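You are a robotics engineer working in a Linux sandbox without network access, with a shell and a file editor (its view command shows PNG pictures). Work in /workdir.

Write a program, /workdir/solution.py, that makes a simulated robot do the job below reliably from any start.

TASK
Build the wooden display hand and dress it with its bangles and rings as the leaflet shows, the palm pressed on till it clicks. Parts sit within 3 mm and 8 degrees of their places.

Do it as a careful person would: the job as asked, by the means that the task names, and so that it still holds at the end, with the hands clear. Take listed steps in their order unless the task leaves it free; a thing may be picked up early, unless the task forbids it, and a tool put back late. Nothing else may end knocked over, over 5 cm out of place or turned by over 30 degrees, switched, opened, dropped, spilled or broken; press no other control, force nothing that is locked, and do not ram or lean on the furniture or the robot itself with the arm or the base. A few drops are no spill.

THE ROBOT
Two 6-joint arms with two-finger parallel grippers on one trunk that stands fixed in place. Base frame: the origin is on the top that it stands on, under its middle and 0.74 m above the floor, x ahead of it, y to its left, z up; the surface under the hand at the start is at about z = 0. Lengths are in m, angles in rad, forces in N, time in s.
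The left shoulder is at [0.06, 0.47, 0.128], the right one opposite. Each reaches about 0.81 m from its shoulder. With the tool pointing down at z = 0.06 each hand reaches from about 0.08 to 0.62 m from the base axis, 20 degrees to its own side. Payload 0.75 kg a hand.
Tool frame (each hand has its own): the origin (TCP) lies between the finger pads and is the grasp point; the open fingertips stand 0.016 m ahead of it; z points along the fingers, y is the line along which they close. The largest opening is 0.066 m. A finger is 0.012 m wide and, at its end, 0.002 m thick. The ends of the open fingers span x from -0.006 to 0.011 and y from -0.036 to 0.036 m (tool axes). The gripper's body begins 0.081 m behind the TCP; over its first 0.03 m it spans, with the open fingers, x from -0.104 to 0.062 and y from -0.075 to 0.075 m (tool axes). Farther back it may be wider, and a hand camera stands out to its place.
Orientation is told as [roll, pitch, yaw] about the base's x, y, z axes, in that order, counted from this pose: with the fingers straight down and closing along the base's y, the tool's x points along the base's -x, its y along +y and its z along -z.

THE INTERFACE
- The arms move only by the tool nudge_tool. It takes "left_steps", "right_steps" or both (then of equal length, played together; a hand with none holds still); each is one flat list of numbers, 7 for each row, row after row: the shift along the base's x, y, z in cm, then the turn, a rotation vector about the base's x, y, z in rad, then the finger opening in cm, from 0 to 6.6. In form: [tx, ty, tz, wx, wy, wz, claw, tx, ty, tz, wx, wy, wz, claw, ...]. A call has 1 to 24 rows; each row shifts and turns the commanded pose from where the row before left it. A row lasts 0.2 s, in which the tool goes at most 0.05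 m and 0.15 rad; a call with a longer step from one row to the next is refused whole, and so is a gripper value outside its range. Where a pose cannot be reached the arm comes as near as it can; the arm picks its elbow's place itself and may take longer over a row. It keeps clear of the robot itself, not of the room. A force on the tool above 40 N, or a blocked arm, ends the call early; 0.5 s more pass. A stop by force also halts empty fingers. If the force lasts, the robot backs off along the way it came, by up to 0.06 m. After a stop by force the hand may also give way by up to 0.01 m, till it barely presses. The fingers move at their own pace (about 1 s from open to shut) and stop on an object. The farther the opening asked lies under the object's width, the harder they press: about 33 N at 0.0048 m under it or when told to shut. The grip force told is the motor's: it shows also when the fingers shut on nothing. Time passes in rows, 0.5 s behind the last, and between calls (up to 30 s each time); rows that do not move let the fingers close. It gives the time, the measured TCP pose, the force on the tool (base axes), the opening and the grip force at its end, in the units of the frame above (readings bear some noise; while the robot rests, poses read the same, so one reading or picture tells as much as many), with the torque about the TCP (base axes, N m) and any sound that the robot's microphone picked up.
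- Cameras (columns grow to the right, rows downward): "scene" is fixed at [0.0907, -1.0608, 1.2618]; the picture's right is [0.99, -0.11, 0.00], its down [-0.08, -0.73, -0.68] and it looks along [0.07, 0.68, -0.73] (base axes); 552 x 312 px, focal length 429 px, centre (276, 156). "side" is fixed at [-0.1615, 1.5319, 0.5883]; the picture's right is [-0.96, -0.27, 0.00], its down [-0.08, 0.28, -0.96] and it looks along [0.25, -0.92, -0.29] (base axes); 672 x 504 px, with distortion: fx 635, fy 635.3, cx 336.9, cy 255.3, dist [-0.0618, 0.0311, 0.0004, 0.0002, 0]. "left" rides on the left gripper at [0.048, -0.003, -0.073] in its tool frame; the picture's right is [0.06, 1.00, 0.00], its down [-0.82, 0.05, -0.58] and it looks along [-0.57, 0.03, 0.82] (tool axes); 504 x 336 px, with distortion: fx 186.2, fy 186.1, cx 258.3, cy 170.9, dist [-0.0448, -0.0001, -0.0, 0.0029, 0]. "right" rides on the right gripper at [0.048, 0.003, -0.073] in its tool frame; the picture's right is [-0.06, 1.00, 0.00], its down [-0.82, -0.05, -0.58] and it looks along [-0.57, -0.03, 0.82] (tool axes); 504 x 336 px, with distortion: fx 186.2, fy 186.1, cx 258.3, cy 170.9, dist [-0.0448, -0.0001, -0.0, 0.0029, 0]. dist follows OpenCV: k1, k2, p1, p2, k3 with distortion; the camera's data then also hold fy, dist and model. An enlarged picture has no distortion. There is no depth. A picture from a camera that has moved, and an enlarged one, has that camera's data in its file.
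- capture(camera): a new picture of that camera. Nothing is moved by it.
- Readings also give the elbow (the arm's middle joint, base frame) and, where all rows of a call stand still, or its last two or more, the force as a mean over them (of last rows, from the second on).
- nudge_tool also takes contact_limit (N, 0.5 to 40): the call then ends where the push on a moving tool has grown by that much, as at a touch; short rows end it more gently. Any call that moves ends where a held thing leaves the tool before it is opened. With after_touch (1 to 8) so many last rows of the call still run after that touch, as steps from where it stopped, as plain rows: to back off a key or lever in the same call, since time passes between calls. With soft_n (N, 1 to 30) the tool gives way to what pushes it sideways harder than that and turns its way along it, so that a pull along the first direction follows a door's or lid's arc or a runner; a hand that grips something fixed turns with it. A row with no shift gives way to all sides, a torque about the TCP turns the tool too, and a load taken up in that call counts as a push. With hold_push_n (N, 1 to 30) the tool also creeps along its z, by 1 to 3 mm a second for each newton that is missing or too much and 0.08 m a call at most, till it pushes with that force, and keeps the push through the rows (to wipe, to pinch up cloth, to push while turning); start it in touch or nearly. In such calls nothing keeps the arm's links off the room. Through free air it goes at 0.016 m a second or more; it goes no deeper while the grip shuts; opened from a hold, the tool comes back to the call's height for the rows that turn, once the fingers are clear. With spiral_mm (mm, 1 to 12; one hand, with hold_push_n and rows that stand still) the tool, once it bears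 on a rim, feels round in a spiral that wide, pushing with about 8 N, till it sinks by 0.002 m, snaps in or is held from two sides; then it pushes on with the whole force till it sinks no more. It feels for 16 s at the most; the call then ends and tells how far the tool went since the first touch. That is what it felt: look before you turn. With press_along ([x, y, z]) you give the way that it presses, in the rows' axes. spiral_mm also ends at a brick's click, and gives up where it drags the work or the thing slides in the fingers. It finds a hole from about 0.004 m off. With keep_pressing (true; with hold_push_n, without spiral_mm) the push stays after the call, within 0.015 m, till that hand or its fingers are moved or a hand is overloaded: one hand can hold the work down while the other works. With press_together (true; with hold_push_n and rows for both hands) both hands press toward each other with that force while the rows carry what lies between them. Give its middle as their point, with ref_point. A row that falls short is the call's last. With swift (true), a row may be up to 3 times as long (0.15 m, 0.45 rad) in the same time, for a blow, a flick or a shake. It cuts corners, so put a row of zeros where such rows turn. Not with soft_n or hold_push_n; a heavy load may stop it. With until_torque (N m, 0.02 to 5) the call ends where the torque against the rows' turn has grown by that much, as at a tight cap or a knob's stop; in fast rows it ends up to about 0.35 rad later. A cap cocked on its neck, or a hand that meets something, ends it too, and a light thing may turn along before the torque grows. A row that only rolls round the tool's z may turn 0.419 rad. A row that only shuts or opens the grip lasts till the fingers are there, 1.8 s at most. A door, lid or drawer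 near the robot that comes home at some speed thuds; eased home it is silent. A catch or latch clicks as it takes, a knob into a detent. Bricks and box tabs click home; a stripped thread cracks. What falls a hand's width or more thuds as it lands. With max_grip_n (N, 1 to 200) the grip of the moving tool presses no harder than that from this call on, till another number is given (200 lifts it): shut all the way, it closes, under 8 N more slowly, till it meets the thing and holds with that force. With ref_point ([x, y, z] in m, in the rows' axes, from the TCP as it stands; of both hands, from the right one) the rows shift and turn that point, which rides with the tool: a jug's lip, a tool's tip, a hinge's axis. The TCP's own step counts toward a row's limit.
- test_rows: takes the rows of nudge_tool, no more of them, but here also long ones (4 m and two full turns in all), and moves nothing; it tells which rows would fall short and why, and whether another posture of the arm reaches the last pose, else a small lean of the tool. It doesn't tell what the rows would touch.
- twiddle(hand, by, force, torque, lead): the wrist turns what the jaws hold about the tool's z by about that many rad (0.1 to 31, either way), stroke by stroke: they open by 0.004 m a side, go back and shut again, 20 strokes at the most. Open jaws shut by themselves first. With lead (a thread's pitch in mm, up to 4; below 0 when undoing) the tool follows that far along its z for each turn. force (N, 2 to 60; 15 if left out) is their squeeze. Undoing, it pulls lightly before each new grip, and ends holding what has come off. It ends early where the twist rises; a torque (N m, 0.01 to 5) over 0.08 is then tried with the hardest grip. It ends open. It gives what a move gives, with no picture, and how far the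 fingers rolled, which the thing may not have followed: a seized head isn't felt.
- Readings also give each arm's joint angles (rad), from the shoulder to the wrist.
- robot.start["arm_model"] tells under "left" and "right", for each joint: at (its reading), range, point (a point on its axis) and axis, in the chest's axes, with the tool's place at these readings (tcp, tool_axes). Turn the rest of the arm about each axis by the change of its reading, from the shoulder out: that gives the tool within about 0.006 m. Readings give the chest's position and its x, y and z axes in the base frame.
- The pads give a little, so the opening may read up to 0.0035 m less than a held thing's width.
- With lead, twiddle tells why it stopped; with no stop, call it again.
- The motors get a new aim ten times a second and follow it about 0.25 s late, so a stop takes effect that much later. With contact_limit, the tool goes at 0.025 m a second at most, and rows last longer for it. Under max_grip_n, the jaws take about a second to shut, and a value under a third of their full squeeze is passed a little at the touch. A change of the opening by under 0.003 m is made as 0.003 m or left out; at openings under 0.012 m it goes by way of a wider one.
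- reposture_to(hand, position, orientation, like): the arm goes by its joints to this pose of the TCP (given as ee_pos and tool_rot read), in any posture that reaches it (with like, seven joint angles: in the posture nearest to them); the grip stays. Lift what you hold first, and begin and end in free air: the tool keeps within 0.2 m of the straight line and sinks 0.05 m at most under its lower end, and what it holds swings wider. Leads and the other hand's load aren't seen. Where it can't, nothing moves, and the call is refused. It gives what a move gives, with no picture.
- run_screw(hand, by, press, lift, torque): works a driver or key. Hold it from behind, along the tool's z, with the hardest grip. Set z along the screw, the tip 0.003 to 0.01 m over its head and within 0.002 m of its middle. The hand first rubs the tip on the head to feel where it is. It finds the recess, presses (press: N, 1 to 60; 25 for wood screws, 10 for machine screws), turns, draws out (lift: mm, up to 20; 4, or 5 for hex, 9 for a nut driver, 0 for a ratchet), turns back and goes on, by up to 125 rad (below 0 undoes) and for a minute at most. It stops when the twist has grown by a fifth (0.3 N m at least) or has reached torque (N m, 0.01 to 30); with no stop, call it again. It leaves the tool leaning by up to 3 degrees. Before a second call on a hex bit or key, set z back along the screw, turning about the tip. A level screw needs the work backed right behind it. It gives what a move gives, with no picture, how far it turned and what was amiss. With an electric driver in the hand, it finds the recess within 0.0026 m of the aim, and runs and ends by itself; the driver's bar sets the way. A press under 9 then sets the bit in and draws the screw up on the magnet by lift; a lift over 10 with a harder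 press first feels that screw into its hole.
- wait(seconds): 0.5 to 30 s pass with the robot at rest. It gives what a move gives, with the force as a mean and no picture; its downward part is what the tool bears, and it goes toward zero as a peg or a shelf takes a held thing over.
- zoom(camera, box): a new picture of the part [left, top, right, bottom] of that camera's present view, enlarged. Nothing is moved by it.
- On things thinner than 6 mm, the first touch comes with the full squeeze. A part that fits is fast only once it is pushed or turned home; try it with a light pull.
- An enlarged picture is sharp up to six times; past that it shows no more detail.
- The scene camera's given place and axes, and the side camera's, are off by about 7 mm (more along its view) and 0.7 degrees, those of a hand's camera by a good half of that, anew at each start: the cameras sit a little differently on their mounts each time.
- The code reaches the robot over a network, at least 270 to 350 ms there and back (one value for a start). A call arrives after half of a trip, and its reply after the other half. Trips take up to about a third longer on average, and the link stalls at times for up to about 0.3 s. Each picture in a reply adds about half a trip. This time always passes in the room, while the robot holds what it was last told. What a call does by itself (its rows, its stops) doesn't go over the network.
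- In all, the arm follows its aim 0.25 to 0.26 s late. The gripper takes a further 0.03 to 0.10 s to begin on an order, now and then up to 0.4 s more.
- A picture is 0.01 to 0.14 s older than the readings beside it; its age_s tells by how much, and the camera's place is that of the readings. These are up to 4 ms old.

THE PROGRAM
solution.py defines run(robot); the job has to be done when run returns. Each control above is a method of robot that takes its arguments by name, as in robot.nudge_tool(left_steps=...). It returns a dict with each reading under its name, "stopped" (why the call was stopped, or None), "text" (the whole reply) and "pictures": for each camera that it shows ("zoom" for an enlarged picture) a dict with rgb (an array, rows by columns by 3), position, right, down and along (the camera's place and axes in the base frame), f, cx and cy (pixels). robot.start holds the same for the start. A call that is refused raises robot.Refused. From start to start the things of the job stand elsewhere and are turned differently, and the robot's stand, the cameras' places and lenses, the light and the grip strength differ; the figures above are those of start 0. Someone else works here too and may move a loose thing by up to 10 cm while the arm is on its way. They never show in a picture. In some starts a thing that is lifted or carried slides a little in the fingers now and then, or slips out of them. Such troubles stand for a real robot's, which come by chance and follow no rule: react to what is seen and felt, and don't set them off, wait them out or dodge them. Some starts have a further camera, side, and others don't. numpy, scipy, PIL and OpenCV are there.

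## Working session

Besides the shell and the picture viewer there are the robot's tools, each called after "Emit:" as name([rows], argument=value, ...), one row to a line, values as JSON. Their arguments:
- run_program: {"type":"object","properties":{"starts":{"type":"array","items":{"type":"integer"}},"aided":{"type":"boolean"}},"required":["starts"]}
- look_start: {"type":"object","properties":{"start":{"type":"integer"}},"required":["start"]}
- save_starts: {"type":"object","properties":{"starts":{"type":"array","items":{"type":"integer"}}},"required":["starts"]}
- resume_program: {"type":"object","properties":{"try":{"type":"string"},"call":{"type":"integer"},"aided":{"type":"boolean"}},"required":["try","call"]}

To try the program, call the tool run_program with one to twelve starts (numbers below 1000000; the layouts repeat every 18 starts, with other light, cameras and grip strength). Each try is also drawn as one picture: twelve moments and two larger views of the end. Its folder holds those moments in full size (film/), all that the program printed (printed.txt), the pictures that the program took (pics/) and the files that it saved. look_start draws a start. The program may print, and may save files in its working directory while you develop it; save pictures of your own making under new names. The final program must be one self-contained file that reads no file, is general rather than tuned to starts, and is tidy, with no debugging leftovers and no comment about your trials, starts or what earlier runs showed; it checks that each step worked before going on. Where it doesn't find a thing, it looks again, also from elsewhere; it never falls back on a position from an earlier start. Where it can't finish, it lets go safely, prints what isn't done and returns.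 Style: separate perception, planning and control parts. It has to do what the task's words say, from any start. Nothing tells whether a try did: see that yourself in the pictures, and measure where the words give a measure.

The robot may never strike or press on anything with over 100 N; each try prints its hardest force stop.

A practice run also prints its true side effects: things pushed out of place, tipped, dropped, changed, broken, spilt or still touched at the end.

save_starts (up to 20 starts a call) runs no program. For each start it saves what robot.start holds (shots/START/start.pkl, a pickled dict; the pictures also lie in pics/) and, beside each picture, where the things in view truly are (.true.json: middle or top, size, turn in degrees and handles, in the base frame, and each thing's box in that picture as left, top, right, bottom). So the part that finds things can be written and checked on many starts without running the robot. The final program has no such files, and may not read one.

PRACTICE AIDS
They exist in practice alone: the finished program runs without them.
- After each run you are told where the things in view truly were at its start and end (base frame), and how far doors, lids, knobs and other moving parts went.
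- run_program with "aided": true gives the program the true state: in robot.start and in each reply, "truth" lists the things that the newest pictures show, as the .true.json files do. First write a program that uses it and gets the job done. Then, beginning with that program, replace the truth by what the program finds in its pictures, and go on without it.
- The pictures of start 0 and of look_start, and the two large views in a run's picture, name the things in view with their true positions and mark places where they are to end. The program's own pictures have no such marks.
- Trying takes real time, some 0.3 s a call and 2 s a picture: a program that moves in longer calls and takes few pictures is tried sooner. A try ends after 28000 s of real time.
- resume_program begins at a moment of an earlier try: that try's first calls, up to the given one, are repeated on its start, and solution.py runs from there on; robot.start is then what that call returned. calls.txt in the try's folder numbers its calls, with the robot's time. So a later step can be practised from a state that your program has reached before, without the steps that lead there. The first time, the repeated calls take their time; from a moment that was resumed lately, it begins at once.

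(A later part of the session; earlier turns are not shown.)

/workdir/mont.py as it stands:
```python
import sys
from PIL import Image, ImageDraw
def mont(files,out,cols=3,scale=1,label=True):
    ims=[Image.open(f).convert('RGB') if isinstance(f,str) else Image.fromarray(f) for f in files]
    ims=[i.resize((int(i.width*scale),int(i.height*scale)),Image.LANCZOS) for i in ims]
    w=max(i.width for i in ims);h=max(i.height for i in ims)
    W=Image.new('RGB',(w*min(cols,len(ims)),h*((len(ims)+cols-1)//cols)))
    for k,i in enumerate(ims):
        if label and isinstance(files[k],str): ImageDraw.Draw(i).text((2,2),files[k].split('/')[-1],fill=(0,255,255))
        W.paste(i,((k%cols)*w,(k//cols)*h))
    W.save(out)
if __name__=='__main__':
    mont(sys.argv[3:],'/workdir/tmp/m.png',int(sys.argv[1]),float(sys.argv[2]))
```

```bash
cd /workdir && cat src/40_pictures.py src/50_belief.py src/55_eyes.py
```

```text
# ======================================================================================
# Perception: pictures and outlines
# ======================================================================================

CONTRAST = np.array([[0.33, 0.33, 0.33], [1.1, -1.1, 0], [0.55, 0.55, -1.1]], np.float32)


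def camera_pose(data):
    axes = np.c_[data["right"], data["down"], data["along"]]
    return pose(data["position"], Rotation.from_matrix(axes).as_matrix())


class Picture:
    """A picture without distortion."""

    def __init__(self, data, camera):
        self.camera = camera
        self.f = data["f"]
        self.centre = np.array([data["cx"], data["cy"]]) - 0.5
        self.rgb = np.ascontiguousarray(data["rgb"])
        self.size = np.array(self.rgb.shape[1::-1])
        if "dist" in data:
            lens = [np.array([[self.f, 0, self.centre[0]], [0, fy, self.centre[1]], [0, 0, 1]])
                    for fy in (data["fy"], self.f)]
            self.rgb = cv2.undistort(self.rgb, lens[0], np.array(data["dist"], float), None, lens[1])
        self.tones = cv2.GaussianBlur(self.rgb.astype(np.float32), (0, 0), 0.7) @ CONTRAST.T
        self._ridges = None

    def project(self, points):
        return points[..., :2] / np.maximum(points[..., 2:], MM) * self.f + self.centre

    def rays(self, pixels):
        return (np.asarray(pixels) - self.centre) / self.f

    def holds(self, pixels, border=3):
        return ((pixels >= border) & (pixels <= self.size - 1 - border)).all(-1)

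    def across(self, image, pixels, normals, offsets):
        """Image values along short lines through the pixels."""
        grid = (pixels[:, None] + normals[:, None] * np.asarray(offsets)[None, :, None]).astype(np.float32)
        return cv2.remap(image, grid[..., 0], grid[..., 1], cv2.INTER_LINEAR, borderMode=cv2.BORDER_REPLICATE)

    def steps(self, pixels, normals, reach, keep=4):
        """Offsets and strengths of the strongest colour steps along each normal."""
        offsets = np.arange(-reach - 2, reach + 3.0)
        along = normals[:, ::-1] * (1.2, -1.2)
        tones = sum(self.across(self.tones, pixels + k * along, normals, offsets) for k in (-1, 0, 1)) / 3
        slope = norm(tones[:, 2:] - tones[:, :-2])
        left, mid, right = slope[:, :-2], slope[:, 1:-1], slope[:, 2:]
        strength = np.where((mid > left) & (mid >= right), mid / (tones[:, 2:-2, 0] + 60), 0)
        where = offsets[2:-2] + np.clip((right - left) / np.maximum(4 * mid - 2 * left - 2 * right, 1e-6), -0.5, 0.5)
        best = np.argsort(-strength, 1)[:, :keep]
        return np.take_along_axis(where, best, 1), np.take_along_axis(strength, best, 1)

    def ridges(self):
        """For eight directions, how clearly an edge runs across that direction at each pixel."""
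        if self._ridges is None:
            gx, gy = (cv2.Sobel(self.tones, -1, a, 1 - a, scale=0.25) / (self.tones[..., :1] + 60) for a in (1, 0))
            xx, xy, yy = (gx * gx).sum(2), (gx * gy).sum(2), (gy * gy).sum(2)
            power = xx + yy + 1e-9
            clear = np.minimum(np.sqrt(power) / 0.16, 1)
            self._ridges = []
            for a in np.arange(8, dtype=np.float32) * np.float32(np.pi / 4):
                ridge = clear * np.maximum(((xx - yy) * np.cos(a) + 2 * xy * np.sin(a)) / power, 0) ** 2
                self._ridges.append(cv2.GaussianBlur(ridge, (0, 0), 1.2) - 0.6 * cv2.blur(ridge, (15, 15)))
        return self._ridges

    def match(self, pixels, normals, reach):
        """How well an outline fits at each shift within reach."""
        kinds = np.round(np.arctan2(normals[:, 1], normals[:, 0]) / (np.pi / 8)).astype(int) % 8
        ridges = [np.pad(ridge, reach) for ridge in self.ridges()]
        score = np.zeros((2 * reach + 1,) * 2, np.float32)
        for (x, y), kind in zip(np.round(pixels).astype(int), kinds):
            score += ridges[kind][y:y + 2 * reach + 1, x:x + 2 * reach + 1]
        return score / max(len(pixels), 1)


class Outline:
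    """The edges of a shape that a picture should show, given all that may hide them."""

    def __init__(self, picture, shape, placed, others=(), spacing=4.0):
        self.picture = picture
        self.points, self.along, rim = shape.edges(inverse(placed)[:3, 3], spacing / picture.f)
        seen, pixels, normals = self.at(placed)
        beside = picture.rays(pixels + 0.4 * normals)
        show = shape.depth(placed, beside) > seen[:, 2] - 1.5 * MM
        whole = max(show.sum(), 1)
        show &= picture.holds(pixels) & (seen[:, 2] > 0.02)
        for other, where in others:
            middle = apply(where, other.middle)
            near = show & (norm(np.cross(unit(seen), middle)) < other.radius)
            if near.any():
                show[near] = other.depth(where, beside[near]) > seen[near, 2] - 1.5 * MM
        self.points, self.along, self.rim = self.points[show], self.along[show], rim[show]
        self.share = show.sum() / whole

    def __len__(self):
        return len(self.points)

    def at(self, placed):
        """The points in the camera's frame, their pixels and their outward normals."""
        seen, along = apply(placed, self.points), self.along @ placed[:3, :3].T
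        tangent = unit(along[:, :2] * seen[:, 2:] - seen[:, :2] * along[:, 2:])
        return seen, self.picture.project(seen), tangent[:, ::-1] * (-1, 1)

    def slopes(self, placed, seen, normals):
        """Pixels moved along the normals by a twist of the shape in its own frame."""
        g = np.c_[normals, -(normals * seen[:, :2]).sum(1) / seen[:, 2]] * (self.picture.f / seen[:, 2:])
        g = g @ placed[:3, :3]
        return np.c_[g, np.cross(self.points, g)]


class Fit:
    """A shape laid on a picture's edges, starting from an expected pose and its covariance."""

    def __init__(self, picture, shape, expected, cov, others=()):
        self.picture, self.shape, self.others = picture, shape, others
        self.expected, self.cov = expected, cov + np.eye(6) * 1e-10
        self.twist, self.placed = np.zeros(6), expected
        self.support = self.share = 0.0
        self.scale = picture.f / max(apply(expected, shape.middle)[2], 0.03)
        self.spacing = float(np.clip(shape.radius * self.scale / 22, 1.5, 6))
        if self.trace() and self.shift() and all(self.refine(reach) for reach in (8, 4, 3)):
            self.judge()

    def trace(self):
        self.outline = Outline(self.picture, self.shape, self.placed, self.others, self.spacing)
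        self.share = self.outline.share
        return len(self.outline) >= 12

    def solve(self, slopes, offsets, weights, blur):
        """One Gauss-Newton step. Neighbouring points err alike, and all edges may lie a little wide."""
        weights = weights * min(1, 25 / len(weights)) / (blur ** 2 + (0.12 * MM * self.scale) ** 2)
        weighted = slopes * weights[:, None]
        wide, total = weighted.sum(0), weights.sum() + 1 / 0.35 ** 2
        self.information = weighted.T @ slopes - np.outer(wide, wide) / total
        pull = weighted.T @ offsets - wide * (weights @ offsets) / total
        twist = self.cov @ np.linalg.solve(np.eye(6) + self.information @ self.cov,
                                           pull + self.information @ self.twist)
        self.pull = pull - self.information @ (twist - self.twist)
        self.twist, self.placed = twist, self.expected @ twist_pose(twist)

    def shift(self):
        """Slide the whole outline to where it fits best."""
        seen, pixels, normals = self.outline.at(self.placed)
        sway = np.array([self.outline.slopes(self.placed, seen, np.tile(axis, (len(seen), 1))).mean(0)
                         for axis in np.eye(2)])
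        spread = sway @ self.cov @ sway.T + np.eye(2)
        reach = int(min(4 * np.sqrt(spread.diagonal().max()) + 2, 90))
        grid = np.stack(np.meshgrid(*[np.arange(-reach, reach + 1)] * 2), -1)
        score = cv2.GaussianBlur(self.picture.match(pixels, normals, reach), (0, 0), 1 + reach / 40)
        score *= 1 / (1 + 0.04 * (grid @ np.linalg.inv(spread) * grid).sum(-1))
        best = grid.reshape(-1, 2)[score.argmax()]
        self.solve(self.outline.slopes(self.placed, seen, normals), normals @ best, np.ones(len(seen)), 3.0)
        return True

    def refine(self, reach):
        if not self.trace():
            return False
        _, start, normals = self.outline.at(self.placed)
        offsets, strength = self.picture.steps(start, normals, reach)
        for width in np.geomspace(reach / 1.5, reach / 3.5, 4):
            seen, pixels, _ = self.outline.at(self.placed)
            gaps = offsets - ((pixels - start) * normals).sum(1)[:, None]
            odds = np.minimum(strength / 0.15, 1) ** 2 * np.exp(-0.5 * (gaps / width) ** 2)
            self.weights = odds.sum(1) / (odds.sum(1) + 0.12)
            self.solve(self.outline.slopes(self.placed, seen, normals),
                       (odds * gaps).sum(1) / (odds.sum(1) + 1e-12), self.weights, width / 2)
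        return True

    def judge(self):
        """Support is the share of the silhouette that lies on edges; surprise is in standard deviations."""
        rim = self.outline.rim
        self.support = float((self.weights[rim] > 0.4).mean()) if rim.any() else 0.0
        self.surprise = float(np.sqrt(self.twist @ np.linalg.solve(self.cov, self.twist)))


# ======================================================================================
# Perception: what is believed about the arms, the cameras and the things
# ======================================================================================


def spread(shift, turn):
    """Standard deviations of a twist, from mm and degrees (one value, or one for each axis)."""
    return np.r_[np.broadcast_to(shift, 3) * MM, np.broadcast_to(turn, 3) * DEG]


def adjoint(T):
    R = T[:3, :3]
    return np.block([[R, np.cross(T[:3, 3], R.T).T], [np.zeros((3, 3)), R]])


class Belief:
    """A Kalman filter over the joints' errors and a tree of poses that hangs on the table and the hands."""

    OFFSET = np.array([1, 1, 1, 3, 3, 2]) * DEG
    GIVE = np.array([0, 2, 3, 15, 15, 0]) * 1e-3
    SLACK = np.array([2, 2.5, 3, 6, 6, 4]) * 1e-3

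    def __init__(self, arms):
        self.arms = arms
        self.cov = np.zeros((0, 0))
        self.spans, self.parents, self.locals = {}, {}, {}
        self.errors = {side: np.zeros(18) for side in arms}
        self.joints = {side: arm.joints for side, arm in arms.items()}
        for side in arms:
            self.grow(side, np.r_[self.OFFSET, self.GIVE, self.SLACK])

    def __contains__(self, name):
        return name in self.locals

    def grow(self, name, deviations):
        n = len(self.cov)
        self.spans[name] = span = slice(n, n + len(deviations))
        self.cov = np.pad(self.cov, (0, len(deviations)))
        self.cov[span, span] = np.diag(deviations ** 2)

    def things(self):
        return [name for name in self.locals if name in KIT]

    def root(self, name):
        """The hand that a thing hangs on, or None."""
        while name in self.locals:
            name = self.parents[name]
        return name

    def put(self, name, parent, local, deviations, pivot=None):
        """Believe a pose afresh. The deviations are along the parent's axes."""
        if name not in self.spans:
            self.grow(name, np.zeros(6))
        self.cov[self.spans[name]] = 0
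        self.cov[:, self.spans[name]] = 0
        self.parents[name], self.locals[name] = parent, local
        self.loosen(name, deviations, pivot)

    def loosen(self, name, deviations, pivot=None):
        """The thing may have moved this much, turning about a point of its parent."""
        local, span = self.locals[name], self.spans[name]
        A = adjoint(inverse(local) @ pose(local[:3, 3] if pivot is None else pivot))
        self.cov[span, span] += A @ np.diag(deviations ** 2) @ A.T

    def hang(self, name, parent, deviations, pivot=None):
        self.put(name, parent, self.between(parent, name), deviations, pivot)

    def forget(self, name):
        self.locals.pop(name, None)

    def error_map(self, side, joints):
        """Joint errors are an offset, a bend under the arm's weight and slack that changes with the posture."""
        T, points, axes = self.arms[side].kin.chain(joints)
        weights = ((8, points[1:3].mean(0), 2), (7.5, points[2:4].mean(0), 4), (6.5, points[3] + T[:3, 2] * 0.075, 6))
        load = sum(force * (np.cross(UP, at - points) * axes).sum(1) * (np.arange(6) < n) for force, at, n in weights)
        return np.hstack([np.eye(6), np.diag(load), np.eye(6)])

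    def joint_error(self, side, joints):
        return self.error_map(side, joints) @ self.errors[side]

    def true_joints(self, side):
        joints = self.arms[side].joints
        return joints + self.joint_error(side, joints)

    def pose(self, name):
        if name is None:
            return np.eye(4)
        if name in self.arms:
            return self.arms[name].kin.forward(self.true_joints(name))
        return self.pose(self.parents[name]) @ self.locals[name]

    def between(self, a, b):
        return inverse(self.pose(a)) @ self.pose(b)

    def middle(self, name):
        return apply(self.pose(name), KIT[name].shape.middle)

    def motion(self, name):
        """How each unknown moves a frame, as a twist in the base frame."""
        J = np.zeros((6, len(self.cov)))
        while name in self.locals:
            J[:, self.spans[name]] = adjoint(self.pose(name))
            name = self.parents[name]
        if name is not None:
            _, points, axes = self.arms[name].kin.chain(self.true_joints(name))
            J[:, self.spans[name]] = np.c_[np.cross(points, axes), axes].T @ self.error_map(name, self.arms[name].joints)
        return J

    def relative(self, a, b):
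        return adjoint(inverse(self.pose(b))) @ (self.motion(b) - self.motion(a))

    def doubt(self, a, b):
        """Covariance of b's pose as seen from a, in b's frame."""
        J = self.relative(a, b)
        return J @ self.cov @ J.T

    def age(self):
        """Let the slack change by as much as the arms have moved."""
        for side, arm in self.arms.items():
            moved = np.abs(arm.joints - self.joints[side]).max()
            self.joints[side] = arm.joints
            keep = np.exp(-moved / 0.6)
            span = slice(self.spans[side].stop - 6, self.spans[side].stop)
            self.errors[side] = self.errors[side] * np.r_[np.ones(12), np.full(6, keep)]
            self.cov[span] *= keep
            self.cov[:, span] *= keep
            self.cov[span, span] += np.diag((1 - keep ** 2) * self.SLACK ** 2 + 0.4e-3 ** 2)

    def absorb(self, name, fit):
        """Take in what a fit tells about a thing's pose in a camera."""
        camera, change = fit.picture.camera, np.zeros(len(self.cov))
        errors, locals_ = dict(self.errors), dict(self.locals)
        for _ in range(2):
            J = self.relative(camera, name)
            gap = pose_twist(inverse(self.between(camera, name)) @ fit.placed) + J @ change
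            gain = self.cov @ J.T @ np.linalg.inv(np.eye(6) + fit.information @ J @ self.cov @ J.T)
            change = gain @ (fit.pull + fit.information @ gap)
            self.errors = {k: v + change[self.spans[k]] for k, v in errors.items()}
            self.locals = {k: v @ twist_pose(change[self.spans[k]]) for k, v in locals_.items()}
        self.cov = self.cov - gain @ fit.information @ J @ self.cov
        self.cov = (self.cov + self.cov.T) / 2


class Eyes:
    """Takes pictures and keeps the belief in step with them."""

    def __init__(self, robot, arms, belief):
        self.robot, self.arms, self.belief = robot, arms, belief
        self.lenses, self.mounts = {}, {}
        for side, arm in arms.items():
            data = robot.start["pictures"][side]
            self.lenses[side] = data
            self.mounts[side] = inverse(arm.pose) @ camera_pose(data)
            belief.put(side + " camera", side, self.mounts[side], spread(3.5, 0.35))
            belief.put(side + " jaws", side, np.eye(4), spread(0.2, 0.1))

    def picture(self, side, points=None, margin=0.02):
        """A picture of a hand's camera, enlarged around the points if any are given."""
        lens = self.lenses[side]
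        if points is None:
            data = self.robot.capture(camera=side)["pictures"][side]
        else:
            size = np.array(lens["rgb"].shape[1::-1], float)
            seen = apply(inverse(self.belief.pose(side + " camera")), points)
            depth = np.maximum(seen[:, 2:], 0.03)
            rays = np.clip(seen[:, :2] / depth, -2, 2)
            pixels = rays * (1 + lens["dist"][0] * norm(rays)[:, None] ** 2) * lens["f"] + (lens["cx"], lens["cy"])
            pad = margin * lens["f"] / depth
            low, high = np.maximum((pixels - pad).min(0), 0), np.minimum((pixels + pad).max(0), size)
            half = size * np.clip(((high - low) / size).max(), 1 / 5, 0.95) / 2
            middle = np.clip((low + high) / 2, half, size - half)
            box = [round(float(x), 1) for x in (*(middle - half), *(middle + half))]
            data = self.robot.zoom(camera=side, box=box)["pictures"]["zoom"]
        self.arms[side].stand_at(camera_pose(data) @ inverse(self.mounts[side]))
        self.belief.age()
        return Picture(data, side + " camera")

    def in_view(self, camera, but=()):
        """All shapes that may hide something, with their poses in the camera."""
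        view = inverse(self.belief.pose(camera))
        shapes = [(KIT[name].shape, view @ self.belief.pose(name)) for name in self.belief.things() if name not in but]
        for side, arm in self.arms.items():
            hand = view @ self.belief.pose(side)
            shapes.append((jaws_shape(arm.opening, (72, 65, 52, 0)), hand))
            if camera != side + " camera":
                shapes.append((GRIPPER_BODY, hand))
        return shapes

    def fit(self, picture, name):
        camera = picture.camera
        return Fit(picture, KIT[name].shape, self.belief.between(camera, name), self.belief.doubt(camera, name),
                   self.in_view(camera, [name]))

    def confirm(self, picture, name, least=0.55):
        """Whether the picture shows the thing about where it is believed; if so the belief is sharpened."""
        fit = self.fit(picture, name)
        seen = fit.support >= least and fit.share >= 0.15 and fit.surprise < 7
        if seen:
            self.belief.absorb(name, fit)
        return seen

    def look(self, side, names, also=(), margin=0.02):
        """Frame the named things and return those of them, and of the others, that were seen."""
        points = np.vstack([apply(self.belief.pose(name), KIT[name].skin) for name in names])
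        picture = self.picture(side, points, margin)
        return {name for name in (*also, *names) if name in self.belief and self.confirm(picture, name)}

    def find_jaws(self, side):
        """Learn how a camera sits on its hand from the open jaws in its view."""
        name, half = side + " jaws", self.arms[side].opening / 2
        picture = self.picture(side, apply(self.belief.pose(side), [(0, half, 0), (0, -half, 0)]), 0.025)
        fit = Fit(picture, jaws_shape(2 * half, (42, 0)), self.belief.between(picture.camera, name),
                  self.belief.doubt(picture.camera, name))
        if fit.support > 0.8:
            self.belief.absorb(name, fit)
        return fit.support > 0.8
```

```bash
cd /workdir && cat src/60_room.py src/70_arm.py exp/rig.py exp/e3.py build.sh
```

```text
# ======================================================================================
# Planning: free space, paths and viewpoints
# ======================================================================================

OPEN = 0.066
BODY_BALLS = np.array([*[(x, y, -88, 17) for x in (-9, 7) for y in range(-63, 64, 21)],
                       (30, 0, -89, 12), (47, 0, -85, 16), (-12, 0, -120, 34), (-8, 0, -155, 34), (-58, 0, -122, 22),
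                       *[(x, y, z, 22) for x, z in ((-80, -121), (-99, -112)) for y in (-10, 10)]]) * MM


def hand_balls(opening):
    """Balls (x, y, z, radius) that fill the jaws and the gripper's body, in the tool's frame."""
    balls = []
    for back in (0.7, 5, 10, 16, 24, 34, 46, 60, 76):
        low, high, inner, thick = jaw_section(min(back, 65))
        for x in np.linspace(low + thick / 4, high - thick / 4, 4):
            balls += [(x, side * (opening / MM / 2 + inner + thick / 2), JAW_TIP - back, thick / 2) for side in (1, -1)]
    return np.vstack([np.array(balls) * MM, BODY_BALLS])


def moved_balls(T, balls):
    return np.c_[apply(T, balls[:, :3]), balls[:, 3]]


def arm_balls(points):
    """Balls along the upper arm, then along the forearm."""
    return np.vstack([np.c_[np.linspace(points[1], points[2], 8), np.full(8, 0.048)],
                      np.c_[np.linspace(points[2], points[3], 9)[1:], np.full(8, 0.036)]])


def ball_gap(a, b):
    return (cdist(a[:, :3], b[:, :3]) - a[:, 3:] - b[:, 3]).min()


def other_side(side):
    return "left" if side == "right" else "right"


class Room:
    """What one arm has to keep clear of, as believed now."""

    def __init__(self, belief, side, opening=None, ignore=(), alone=False):
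        self.kin = belief.arms[side].kin
        self.hand = hand_balls(belief.arms[side].opening if opening is None else opening)
        self.load = np.zeros((0, 4))
        placed = [(np.eye(4), solid) for solid in self.furniture(belief)]
        for name in belief.things():
            if name in ignore:
                continue
            if belief.root(name) == side:
                skin = apply(belief.between(side, name), KIT[name].skin)
                self.load = np.vstack([self.load, np.c_[skin, np.zeros(len(skin))]])
            else:
                placed += [(belief.pose(name), solid) for solid in KIT[name].solids]
        views = np.array([inverse(T @ solid.local) for T, solid in placed])
        self.turns, self.shifts = views[:, :3, :3].reshape(-1, 3).T, views[:, :3, 3]
        self.sizes = np.array([solid.sizes for _, solid in placed])
        self.balls = np.c_[np.linspace((0, 0, 0.06), (-0.17, 0, 0.55), 18), np.full(18, 0.032)]
        self.balls = np.vstack([self.balls, (-0.12, 0, 0.63, 0.08)])
        if not alone:
            mate = belief.arms[other_side(side)]
            T, points, _ = mate.kin.chain(belief.true_joints(mate.side))
            balls = np.vstack([moved_balls(T, hand_balls(mate.opening)), arm_balls(points)])
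            self.balls = np.vstack([self.balls, balls + (0, 0, 0, 0.012)])

    @staticmethod
    def furniture(belief):
        """The robot's own stands and the screen behind the table; until found, wherever the leaflet may be."""
        solids = [drum(48, 0, 75)]
        for arm in belief.arms.values():
            x, y, _ = arm.kin.shoulder / MM
            solids += [drum(110, 0, 22, at=pose((x, y, 0))), drum(72, 0, 95, at=pose((x, y, 0))),
                       Solid(75, 60, 0, 70, at=pose((x - 130, y, 0)))]
        if "leaflet" in belief:
            back = max(belief.pose("leaflet")[0, 3] / MM + 105, 660)
            return solids + [Solid(50, 900, 0, 480, at=pose((back + 50, 0, 0)))]
        return solids + [Solid(50, 900, 0, 480, at=pose((710, 0, 0))), Solid(100, 450, 0, 270, at=pose((610, 250, 0)))]

    def distances(self, points):
        p = np.abs((points @ self.turns).reshape(len(points), -1, 3) + self.shifts) - self.sizes[:, :3]
        flat = np.hypot(*np.maximum(p[..., :2], 0).T).T + np.minimum(p[..., :2].max(2), 0) - self.sizes[:, 3]
        flat = np.maximum(flat, -flat - self.sizes[:, 4])
        return (np.hypot(np.maximum(flat, 0), np.maximum(p[..., 2], 0))
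                + np.minimum(np.maximum(flat, p[..., 2]), 0)).min(1)

    def gap(self, balls):
        return min((self.distances(balls[:, :3]) - balls[:, 3]).min(), ball_gap(balls, self.balls))

    def clearance(self, joints, table=0.0):
        """Least distance from the arm, its hand and its load to anything; the jaws may be nearer the table."""
        T, points, _ = self.kin.chain(joints)
        hand, links = moved_balls(T, np.vstack([self.load, self.hand])), arm_balls(points)
        heights = hand[:, 2] - hand[:, 3]
        return min(self.gap(np.vstack([hand, links[4:]])), heights.min() + table, heights[-len(BODY_BALLS):].min(),
                   ball_gap(hand, links[:-3]) + 0.005)

    def passes(self, a, b, room):
        n = int(np.abs((b - a) * (0.6, 0.6, 0.45, 0.2, 0.25, 0.12)).sum() / 0.02) + 2
        order = sorted(range(1, n), key=lambda i: -(i & -i))
        return all(self.clearance(a + (b - a) * i / n) >= room for i in order)

    def path(self, start, goal):
        """Joint waypoints from start to goal, or None."""
        room = min(0.028, self.clearance(start) - 0.002, self.clearance(goal) - 0.002)
        if self.passes(start, goal, room):
            return [start, goal]
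        chance = np.random.default_rng(0)
        trees = [[[start]], [[goal]]]
        for attempt in range(400):
            own, far = trees[attempt % 2], trees[1 - attempt % 2]
            if attempt < 8:
                branch = own[0]
                via = self.kin.solve(shifted(self.kin.forward(branch[-1]), UP * 0.05 * (1 + attempt // 2)))
            else:
                branch = own[chance.integers(len(own))]
                via = branch[-1] + (far[0][0] - branch[-1]) * chance.uniform(0, 0.7, 6) + chance.normal(0, 0.25, 6)
            via = np.clip(via, self.kin.low, self.kin.high)
            if self.clearance(via) < 0.03 or not self.passes(branch[-1], via, room if len(branch) == 1 else 0.025):
                continue
            own.append(branch + [via])
            for end in sorted(far, key=lambda b: np.abs(b[-1] - via).max() + len(b))[:3]:
                if self.passes(via, end[-1], room if len(end) == 1 else 0.025):
                    route = own[-1] + end[::-1]
                    return route[::-1] if attempt % 2 else route
        return None

    def sees(self, eye, target, short=0.035):
        """Whether the line of sight is free until shortly before the target."""
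        line = np.linspace(eye, target + unit(eye - target) * short, 24)
        return self.gap(np.c_[line, np.full(24, 0.003)]) > 0

    def viewpoint(self, start, mount, target, cost, distances=(0.17, 0.22, 0.28, 0.36), short=0.035):
        """Joints from which the hand's camera sees a target; cost rates the direction toward the camera."""
        options = []
        base = heading(target - self.kin.shoulder)
        for azimuth in base + np.arange(-180, 180, 15) * DEG:
            for slant in np.arange(5, 86, 10) * DEG:
                sight = tool_axes(azimuth, slant)
                rating = cost(-sight[:, 2])
                if not np.isfinite(rating):
                    continue
                for roll in (0, np.pi / 2, -np.pi / 2, 0.9 * np.pi, -0.9 * np.pi):
                    R = sight @ rz(roll) @ ry(17 * DEG)
                    for distance in distances:
                        eye = target - sight[:, 2] * distance
                        joints = self.kin.solve(pose(eye - R @ mount[:3, 3], R))
                        if self.kin.margin(joints) > 0.08:
                            options.append((rating + 4 * distance + 0.2 * np.abs(joints - start).max(), joints, eye))
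        for _, joints, eye in sorted(options, key=lambda option: option[0]):
            if self.clearance(joints) > 0.03 and self.sees(eye, target, short):
                return joints
        return None


# ======================================================================================
# Control: one arm
# ======================================================================================


class Trouble(Exception):
    """A step did not work."""


class Arm:
    """Sends rows. Each joint's aim leads the joint by its friction, which is learned from every move."""

    PLAY = np.array([7, 24, 14, 7, 7, 9]) * 1e-3
    SAG = np.array([0, -10, -8, 0, 0, 0]) * 1e-3

    def __init__(self, robot, side, fellows):
        self.robot, self.side, self.fellows = robot, side, fellows
        self.kin = Kinematics(robot.start["arm_model"][side], np.array(robot.start["chest position"]))
        self.read(robot.start)
        self.claw = min(self.opening, OPEN)
        self.anchor()

    def stand_at(self, T):
        self.pose, self.joints = T, self.kin.solve(T)

    def read(self, reply):
        turn = Rotation.from_euler("xyz", reply[self.side + "_tool_rot"]).as_matrix()
        self.stand_at(pose(reply[self.side + "_ee_pos"], turn @ ry(np.pi)))
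        self.force = np.array(reply[self.side + "_contact_force"])
        self.opening = reply[self.side + "_opening"]
        self.squeeze = reply[self.side + "_grip_force"]

    def anchor(self):
        """Take the aim to lie where it would hold the arm still."""
        self.aim = self.kin.forward(self.joints + self.SAG)
        self.leads = self.SAG + np.outer((-0.5, 0.5), self.PLAY)

    def send(self, aims, **options):
        """One call. Returns why it was stopped, if it was."""
        rows = []
        for aim in aims:
            step = step_between(self.aim, aim)
            rows += [*(step[:3] * 100), *step[3:], self.claw * 100]
            self.aim = aim
        self.reply = self.robot.nudge_tool(**{self.side + "_steps": [round(float(x), 5) for x in rows]}, **options)
        for arm in self.fellows.values():
            arm.read(self.reply)
        if self.reply["stopped"]:
            self.anchor()
        return self.reply["stopped"]

    def grip(self, opening, **options):
        self.claw = float(np.clip(opening, 0, OPEN))
        self.send([self.aim], **options)

    def learn(self, moved, afresh):
        """A joint that has just moved one way shows the lead which that way needs."""
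        lead = self.kin.solve(self.aim) - self.joints
        low, high = self.leads
        if afresh:
            middle = lead - np.clip(moved, -self.PLAY, self.PLAY) / 2
            low, high = middle - self.PLAY / 2, middle + self.PLAY / 2
        low = np.where(moved < -0.002, lead, np.clip(low, lead - 2 * self.PLAY, lead))
        high = np.where(moved > 0.002, lead, np.clip(high, lead, lead + 2 * self.PLAY))
        self.leads = np.array([low, high])

    def follow(self, waypoints, rest=1, free=True, **options):
        """One row for each waypoint of the joints, with the lead that friction needs."""
        start, lead = self.joints, self.kin.solve(self.aim) - self.joints
        aims, last = [], start
        for joints in waypoints:
            way = joints - last
            lead = np.where(way > 0.0012, self.leads[1], np.where(way < -0.0012, self.leads[0], lead))
            last = np.where(np.abs(way) > 0.0012, joints, last)
            aim, before = self.kin.forward(joints + lead), aims[-1] if aims else self.aim
            step = step_between(before, aim)
            n = int(max(norm(step[:3]) / 0.049, norm(step[3:]) / 0.148)) + 1
            aims += [stepped(before, step * (i + 1) / n) for i in range(n)]
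        aims += aims[-1:] * rest
        for part in np.array_split(aims, -(-len(aims) // 24)):
            if self.send(part, **options):
                return self.reply["stopped"]
        if free:
            far = np.abs(self.joints - start).max() > 0.15
            self.learn(self.joints - (waypoints[-min(len(waypoints), 5)] if far else start), far)
        return None

    def travel(self, route, speed=1.0):
        """Along a route of joint waypoints, easing in and out."""
        fine = np.vstack([np.linspace(a, b, 25)[1:] for a, b in zip(route, route[1:])])
        fine = np.vstack([route[0], fine])
        poses = [self.kin.forward(joints) for joints in fine]
        steps = np.array([step_between(a, b) for a, b in zip(poses, poses[1:])])
        rows = np.max([norm(steps[:, :3]) / 0.042, norm(steps[:, 3:]) / 0.135,
                       np.abs(np.diff(fine, axis=0)).max(1) / 0.2], 0) / speed
        clock = np.r_[0, np.cumsum(rows)]
        n = int(clock[-1]) + 3
        pace = np.minimum(np.minimum(np.arange(n) + 1, np.arange(n)[::-1] + 0.6) / 2.5, 1)
        marks = np.cumsum(pace) / pace.sum() * clock[-1]
        return self.follow(np.array([np.interp(marks, clock, column) for column in fine.T]).T)


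class Hands:
    """Moves the hands to true poses, as the belief has them."""

    def __init__(self, arms, belief):
        self.arms, self.belief = arms, belief

    def reading(self, side, joints):
        return joints - self.belief.joint_error(side, joints)

    def go(self, side, joints, speed=1.0, ignore=()):
        """By a free path."""
        route = Room(self.belief, side, max(self.arms[side].opening, self.arms[side].claw), ignore).path(
            self.belief.true_joints(side), joints)
        if route is None:
            raise Trouble(f"the {side} arm has no free path")
        stopped = self.arms[side].travel([self.reading(side, q) for q in route], speed)
        if stopped:
            raise Trouble(f"the {side} arm was stopped on its way: {stopped}")

    def line(self, side, goal, pace=0.012, **options):
        """Straight to a pose, by rows of at most this length."""
        arm, start = self.arms[side], self.belief.pose(side)
        step = step_between(start, goal)
        n = int(max(norm(step[:3]) / pace, norm(step[3:]) / (6 * pace))) + 1
        route = [self.reading(side, arm.kin.solve(stepped(start, step * (i + 1) / n))) for i in range(n)]
        return arm.follow(route, **options)

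    def shift(self, side, shift, pace=0.012, **options):
        return self.line(side, shifted(self.belief.pose(side), shift), pace, **options)

    def settle(self, side, goal, point=None, axis=UP, across=0.6 * MM, along=1.5 * MM, tries=8):
        """Work a point that rides on the hand to its place; the light joints do the fine work."""
        arm = self.arms[side]
        point = pose((0, 0, 0.01) if point is None else point)
        weights = np.eye(6) / (1.2 * DEG)
        weights[:3, :3] = (np.eye(3) - np.outer(axis, axis)) / across + np.outer(axis, axis) / along
        for attempt in range(tries + 1):
            now = self.belief.pose(side)
            error = weights @ step_between(now @ point, goal @ point)
            if max(norm(error[:3]), norm(error[3:])) < 1 + 0.1 * attempt:
                return True
            if attempt == tries:
                return False
            J = arm.kin.jacobian(self.belief.true_joints(side))
            J[:3] += np.cross(J[3:].T, now[:3, :3] @ point[:3, 3]).T
            J = weights @ J
            change = np.linalg.solve(J.T @ J + np.diag((arm.PLAY * 3e3) ** 2) / max(1, error @ error / 4), J.T @ error)
            if arm.follow([arm.joints + np.clip(change, -0.08, 0.08)]):
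                raise Trouble(f"the {side} hand met something")


import pickle, time, sys
np.set_printoptions(precision=1,suppress=True,linewidth=170)
_src=open('/workdir/dev.py').read()
exec(_src[_src.index('def truth_scene'):_src.index('def fit_group')])
def fmt(T): 
    d=pose_twist(T); return f"{(d[:3]/MM).round(1)} {(d[3:]/DEG).round(1)}"
class Tap:
    """dev wrapper: counts calls, keeps truth, prints unusual reply lines"""
    def __init__(s,robot): s.r=robot; s.start=robot.start; s.Refused=robot.Refused; s.n=0; s.truth=robot.start.get('truth'); s.t=0
    def __getattr__(s,k):
        def f(**a):
            s.n+=1; r=getattr(s.r,k)(**a)
            if r.get('truth'): s.truth=r['truth']
            s.t=r.get('time',s.t)
            if k not in('zoom','capture'):
                x=[l for l in r['text'].split('\n') if not l.startswith(('time','left_','right_','chest','head pan','left joints','right joints'))]
                if x or r['stopped']: print(f'  [{s.n}] REPLY',r['stopped'],x)
            return r
        return f
_absorb=Belief.absorb; _fitinit=Fit.__init__; _pic=Eyes.picture; TAP=[None]; SHOTS=[]
def _p(self,side,*a,**k):
    flush(); p=_pic(self,side,*a,**k); p.n=TAP[0].n; SHOTS.append((p,[])); return p
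def _f(self,picture,shape,*a,**k):
    _fitinit(self,picture,shape,*a,**k); self.used=False
    if SHOTS and SHOTS[-1][0] is picture: SHOTS[-1][1].append(self)
def _a(self,name,fit):
    fit.used=True; _absorb(self,name,fit)
_confirm=Eyes.confirm; _efit=Eyes.fit; LAST=[None]
def _ef(self,picture,name,*a,**k):
    LAST[0]=_efit(self,picture,name,*a,**k); return LAST[0]
def _c(self,picture,name,*a,**k):
    r=_confirm(self,picture,name,*a,**k); f=LAST[0]
    if f.share>0.05: print(f"    [{picture.n}] {picture.camera[0]} {name}: {'ok' if r else 'NO'} sup {f.support:.2f} sh {f.share:.2f} sur {getattr(f,'surprise',0):.1f} d {(f.twist[:3]/MM).round(1)} -> {fmt(self.belief.locals[name])}")
    return r
def flush():
    while SHOTS:
        p,fits=SHOTS.pop(); im=p.rgb.copy()
        for f in fits:
            if len(f.outline) and (f.used or len(fits)<8):
                for x,w in zip(f.outline.at(f.placed)[1],np.resize(getattr(f,'weights',[0]),len(f.outline))):
                    if p.holds(x): im[int(x[1]+.5),int(x[0]+.5)]=((0,255,255) if w>0.4 else (0,0,255)) if f.used else (255,0,255)
        cv2.imwrite(f'v{p.n:04d}.png',im[...,::-1])
Eyes.picture=_p; Fit.__init__=_f; Belief.absorb=_a; Eyes.confirm=_c; Eyes.fit=_ef
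def all_truth(robot):
    import json,glob
    foot=[t for t in robot.start['truth'] if t['name']=='display foot'][0]['centre']
    return robot.start['truth']
def rig(robot):
    robot=TAP[0]=Tap(robot); arms={}
    for s in('left','right'): arms[s]=Arm(robot,s,arms)
    B=Belief(arms); return robot,arms,B,Eyes(robot,arms,B),Hands(arms,B)
def seed(B,truth):
    S=truth_scene(truth); flat=spread((3,3,0.1),(0.05,0.05,2))
    get=lambda n:[T for a,T,m in S if m==n]
    for k,n in (('foot','display foot'),('wrist','wooden wrist'),('palm','wooden palm'),('thumb','wooden thumb')): B.put(k,None,get(n)[0],flat)
    B.loosen('palm',spread(0.7,0.7))
    for k,T in zip(BANGLES,get('resin bangle')): B.put(k,None,T,flat)
    B.put('board',None,get('long wooden finger')[0]@pose((0,-.0335,-.022)),flat)
    for k,i in (('index',0),('little',1),('middle',2),('third',4)): B.put(k,'board',pose(np.array(BOARD_HOLES[i])*MM),spread((.4,.4,.2),(1,1,0)))
    for (k,_,_),p in zip(RINGS,BOARD_POSTS): B.put(k,'board',pose(np.array(p)*MM),spread((.5,.5,.2),.2))
    for t in truth:
        if t['name']=='leaflet': B.put('leaflet',None,pose((*t['centre'][:2],0),rz(t['yaw']*DEG)),flat)
def tr(name):
    return [(t['centre'],t['yaw'],t['tilt']) for t in TAP[0].truth if name in t['name']]
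def run(robot):
    robot,arms,B,E,H=rig(robot); seed(B,robot.start['truth'])
    def st(s,tag): print(tag,s,'n',robot.n,'t',robot.t,'tcp',(B.pose(s)[:3,3]/MM).round(1),'F',arms[s].force,'open',arms[s].opening,arms[s].squeeze)
    def settle(s,T,**k):
        n=robot.n; ok=H.settle(s,T,**k); print('  settle',ok,robot.n-n,fmt(twist_pose(step_between(B.pose(s),T))))
    try:
        for s,y in (('right',-1),('left',1)):
            H.shift(s,UP*0.05,0.03); H.go(s,arms[s].kin.solve(pose((0.3,0.45*y,0.28),tool_axes(-y*0.5,0))))
        for s,y in (('right',-1),('left',1)):
            print(E.find_jaws(s),fmt(inverse(E.mounts[s])@B.locals[s+' camera']))
            for P,az,tilt in (((0.3,0.25,0.25),-1.5,-10),((0.25,0.2,0.24),0,-15),((0.3,0.35,0.22),-1,20)):
                H.go(s,arms[s].kin.solve(pose(np.array(P)*(1,y,1),tool_axes(az*y,tilt*DEG))))
                p=E.picture(s)
                for n in ('foot','board','palm','wrist',*BANGLES): E.confirm(p,n)
            print('errors',B.errors[s][:6]/DEG)
        s='left'; A=arms[s]
        def grasp(s,name,Gs,pre,back=0.05,ignore=()):
            room=Room(B,s,pre,[name,*ignore]); kin=arms[s].kin
            def sc(G):
                q=kin.solve(B.pose(name)@G); return min(kin.margin(q),kin.margin(kin.solve(B.pose(name)@G@pose((0,0,-back)))),0.3)+min(room.clearance(q,0.01),0.01)*30-0.02*abs(q[[3,5]]).sum()
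            G=max(Gs,key=sc); print('grasp score',sc(G))
            arms[s].claw=max(pre,0.04); H.go(s,kin.solve(B.pose(name)@G@pose((0,0,-back))))
            B.loosen(name,spread((2,2,0),(0,0,2))); E.look(s,[name]); arms[s].claw=pre
            H.line(s,B.pose(name)@G@pose((0,0,-0.022))); E.look(s,[name]); ax=B.pose(s)[:3,2]
            settle(s,B.pose(name)@G@pose((0,0,-0.018)),axis=ax,along=0.003)
            H.line(s,B.pose(name)@G,0.006); st(s,'down'); print(fmt(inverse(G)@B.between(name,s)))
            settle(s,B.pose(name)@G,axis=ax,tries=3,across=0.001); st(s,'at'); arms[s].grip(0); st(s,'shut')
            B.hang(name,s,spread(2,4),(0,0,0.01))
        grasp(s,'foot',[pose((0,0,0.105),tool_axes(a,t*DEG))@pose((-JAW_X*MM,0,-0.008)) for a in (0,np.pi) for t in (0,10,20)],0.03)
        T0=B.pose(s); H.shift(s,UP*0.012,0.004); st(s,'lifted'); E.look(s,['foot']); print(tr('foot'))
        F=B.pose('foot'); G=pose(F[:3,3]*(1,1,0)+(0.06,0,0.008),rz(heading(F[:3,0])+0.8))
        H.line(s,G@B.between('foot',s)); st(s,'turned'); H.shift(s,-UP*0.009,0.003,free=False); st(s,'set'); A.grip(0.04); B.hang('foot',None,spread(3,2)); H.shift(s,UP*0.06); E.look(s,['foot']); print(tr('foot'))
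        H.go(s,A.kin.solve(pose((0.3,0.45,0.28),tool_axes(-0.5,0))))
        s='right'; A=arms[s]
        def pg(x,y,z,turn,tilts,lean=0): return [pose(np.array((x,y,z))*MM,ry(turn*DEG)@rz(lean*DEG)@rx(np.pi/2+t*DEG)@rz(r))@pose((-JAW_X*MM,0,-0.016)) for t in tilts for r in (np.pi/2,-np.pi/2)]
        for tag,Gs,pre in (('A',pg(0,-6,2,0,[0]),0.066),('B',pg(0,3.5,81,0,[0]),0.0445),('C',pg(-63.7,-4,60.8,-24.5,[0]),0.027),('D',pg(34.5-1.7,-2.5,80,0,[0],-35),0.026)):
            print('=====',tag)
            grasp(s,'palm',Gs,pre); T0=B.pose(s)
            H.shift(s,UP*0.025,0.005); st(s,'lifted'); E.look(s,['palm']); print(tr('palm'))
            A.send([A.aim]*10); E.look(s,['palm']); print(tr('palm'))
            H.line(s,shifted(T0,UP*0.002),0.005,free=False); A.grip(pre); H.line(s,B.pose(s)@pose((0,0,-0.06)))
            E.picture(s); B.put('palm',None,[T for a,T,m in truth_scene(robot.truth) if m=='wooden palm'][0],spread((2,2,.7),(.7,.7,2)))
    finally: flush()
#!/bin/bash
cd /workdir; cat src/*.py $@ > solution.py; python3 -c "import ast;ast.parse(open('/workdir/solution.py').read())"
```

```bash
cd /workdir && cat dev.py truth_all.py; ls runs runs/007_start8 runs/007_start8/film; cat runs/007_start8/calls.txt | sed -n 30,40p | cut -c1-300
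```

```text
import glob,pickle,sys,time
for _f in sorted(glob.glob('/workdir/src/*.py')): exec(compile(open(_f).read(),_f,'exec'))
from mont import mont
np.set_printoptions(precision=3,suppress=True,linewidth=170)
def show(ims,cols=3,scale=1): mont(list(ims),'/workdir/tmp/m.png',cols,scale)
def load(run): return pickle.load(open(f'/workdir/runs/{run}/log.pkl','rb'))
import json
def loadpic(path):
    p=json.load(open(path+'.json')); p={k:(np.array(v) if isinstance(v,list) else v) for k,v in p.items()}
    p['rgb']=cv2.imread(path+'.png')[...,::-1].copy(); return p
def proj(p,P):
    d=np.asarray(P)-p['position']; z=d@p['along']
    return np.stack([p['f']*(d@p['right'])/z+p['cx'],p['f']*(d@p['down'])/z+p['cy']],-1)
def rectify(p,O,U,V,ur,vr,s=8,grid=5,gain=1.0,pf=None):
    u=np.arange(ur[0]*s,ur[1]*s)/s; v=np.arange(vr[1]*s,vr[0]*s,-1)/s
    P=np.array(O)+u[None,:,None]*MM*np.array(U)+v[:,None,None]*MM*np.array(V)
    m=(pf(P) if pf else proj(p,P)).astype(np.float32)
    im=np.clip(cv2.remap(p['rgb'],m[...,0],m[...,1],cv2.INTER_CUBIC)*gain,0,255).astype(np.uint8)
    for a in range(int(np.ceil(ur[0]/grid))*grid,ur[1],grid):
        for b in range(int(np.ceil(vr[0]/grid))*grid,vr[1],grid):
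            cv2.circle(im,(int((a-ur[0])*s),int((vr[1]-b)*s)),1,(0,0,255) if a%10 or b%10 else (0,255,255),-1)
            if a==0 and b%10==0: cv2.putText(im,str(b),(0,int((vr[1]-b)*s)+4),0,0.4,(0,255,0))
            if b==0 and a%10==0: cv2.putText(im,str(a),(int((a-ur[0])*s)-6,im.shape[0]-3),0,0.4,(0,255,0))
    return im
def truth_scene(truth):
    S=[]
    for t in truth:
        n=t['name']; C=np.array(t['centre']); R=rz(t['yaw']*DEG)@rx(t['tilt']*DEG)
        sh={'display foot':FOOT,'wooden wrist':WRIST,'resin bangle':BANGLE,'band ring':RING,'wooden palm':PALM,'peg board':BOARD,'wooden thumb':DIGIT_SHAPES['thumb'],'medium wooden finger':DIGIT_SHAPES['index'],'long wooden finger':DIGIT_SHAPES['middle'],'short wooden finger':DIGIT_SHAPES['little']}.get(n)
        if sh is None: continue
        T=pose(C-R@sh.middle,R)
        if t['tilt']==0: T[2,3]=t['foot_top_z'][0]-sh.corners[:,2].min()
        S.append((sh,T,n))
    return S
def draw(pic,items,scale=1,others=None):
    im=cv2.resize(pic.rgb,None,fx=scale,fy=scale,interpolation=cv2.INTER_CUBIC)
    for i,(sh,M) in enumerate(items):
        o=Outline(pic,sh,M,[x for x in (others or items) if x[1] is not M],spacing=5/scale)
        _,px,n=o.at(M)
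        for p,r in zip((px+0.5)*scale-0.5,o.rim): cv2.circle(im,tuple(np.round(p*16).astype(int)),10,(0,255,255) if r else (0,80,255),-1,cv2.LINE_AA,4)
    return im
def fit_group(pic,items,C,search=25):
    """items: (shape, world pose); returns the camera's pose."""
    V=inverse(C)
    for it,reach in enumerate((0,10,6,4,3)):
        pl=[(s,V@T) for s,T in items]
        O=[Outline(pic,s,M,[x for x in pl if x[1] is not M],3) for s,M in pl]
        k=[i for i,o in enumerate(O) if len(o)]
        A=[O[i].at(pl[i][1]) for i in k]; seen,px,n=(np.vstack([a[j] for a in A]) for j in range(3))
        if not reach:
            best=None
            for a in np.arange(-6,7,1.5)*DEG:
                s2=seen@rz(a).T; p2=pic.project(s2); ok=pic.holds(p2)
                sc=cv2.GaussianBlur(pic.match(p2[ok],n[ok],search),(0,0),1.5); y,x=np.unravel_index(sc.argmax(),sc.shape)
                if best is None or sc.max()>best[0]:
                    m=p2.mean(0); best=(sc.max(),swing(np.r_[pic.rays(m),1],np.r_[pic.rays(m+(x-search,y-search)),1])@rz(a))
            V=pose((0,0,0),best[1])@V; continue
        off,st=pic.steps(px,n,reach); D=np.eye(4)
        for sig in np.geomspace(reach/1.5,max(reach/4,0.6),6):
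            s2=apply(D,seen); e=off-((pic.project(s2)-px)*n).sum(1)[:,None]
            w=np.minimum(st/0.15,1)**2*np.exp(-e**2/2/sig**2); w=w/(w.sum(1,keepdims=True)+0.15)
            J=cslopes(pic,s2,n); H=J.T@(J*w.sum(1)[:,None])
            D=twist_pose(np.linalg.solve(H+np.diag([1e5]*3+[1e3]*3)*sig**2,J.T@(w*e).sum(1)))@D
        V=D@V
    return inverse(V),float((w.sum(1)>0.4).mean()),H

def cslopes(pic,seen,normals):
    g=np.c_[normals,-(normals*seen[:,:2]).sum(1)/seen[:,2]]*(pic.f/seen[:,2:]); return np.c_[g,np.cross(seen,g)]
import json,glob,pickle,sys
def things(s):
    out={}
    for f in glob.glob(f'/workdir/shots/{s}/pics/*.true.json'):
        for t in json.load(open(f))['things']:
            out[(t['name'],tuple(t['centre']))]=t
    return sorted(out.values(),key=lambda t:t['name'])
if __name__=='__main__':
  for s in map(int,sys.argv[1:]):
    d=pickle.load(open(f'shots/{s}/start.pkl','rb'))
    print('---',s,d['left_ee_pos'],d['right_ee_pos'],d['chest position'],[(c,p['position'].tolist(),p['f']) for c,p in d['pictures'].items() if c in('scene','side')],d['pictures']['left']['f'])
    for t in things(s):
        print('  ',t['name'],t['centre'],t['size'],t['yaw'],t['tilt'],t['foot_top_z'])
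runs:
002_start15
003_start10
004_start10
005_start16
005_start8
006_start4
007_start8

runs/007_start8:
calls.txt
film
film.png
pics
printed.txt
solution.py
v0005.png
v0007.png
v0009.png
v0011.png
v0012.png
v0014.png
v0016.png
v0018.png
v0020.png
v0022.png
v0034.png
v0039.png
v0042.png
v0044.png
v0056.png
v0058.png
v0062.png
v0064.png
v0066.png
v0071.png
v0073.png
v0077.png
v0079.png
v0081.png
v0087.png
v0089.png
v0093.png
v0095.png
v0097.png

runs/007_start8/film:
00_0s.png
01_13s.png
02_30s.png
03_43s.png
04_55s.png
05_69s.png
06_85s.png
07_97s.png
08_110s.png
09_124s.png
10_138s.png
11_152s.png
30 50.3 s nudge_tool
31 51.9 s nudge_tool
32 53.4 s nudge_tool
33 55.2 s nudge_tool
34 55.5 s zoom
35 59.2 s nudge_tool
36 60.8 s nudge_tool
37 62.2 s nudge_tool
38 64.5 s nudge_tool
39 64.8 s zoom
40 69.1 s nudge_tool
```

```bash
cd /workdir && python3 mont.py 3 1 runs/007_start8/v0044.png runs/007_start8/v0056.png runs/007_start8/v0066.png runs/007_start8/v0071.png runs/007_start8/v0081.png runs/007_start8/v0087.png && python3 -c "
import cv2; print(cv2.imread('/workdir/tmp/m.png').shape)"
```

```text
(664, 1512, 3)
```

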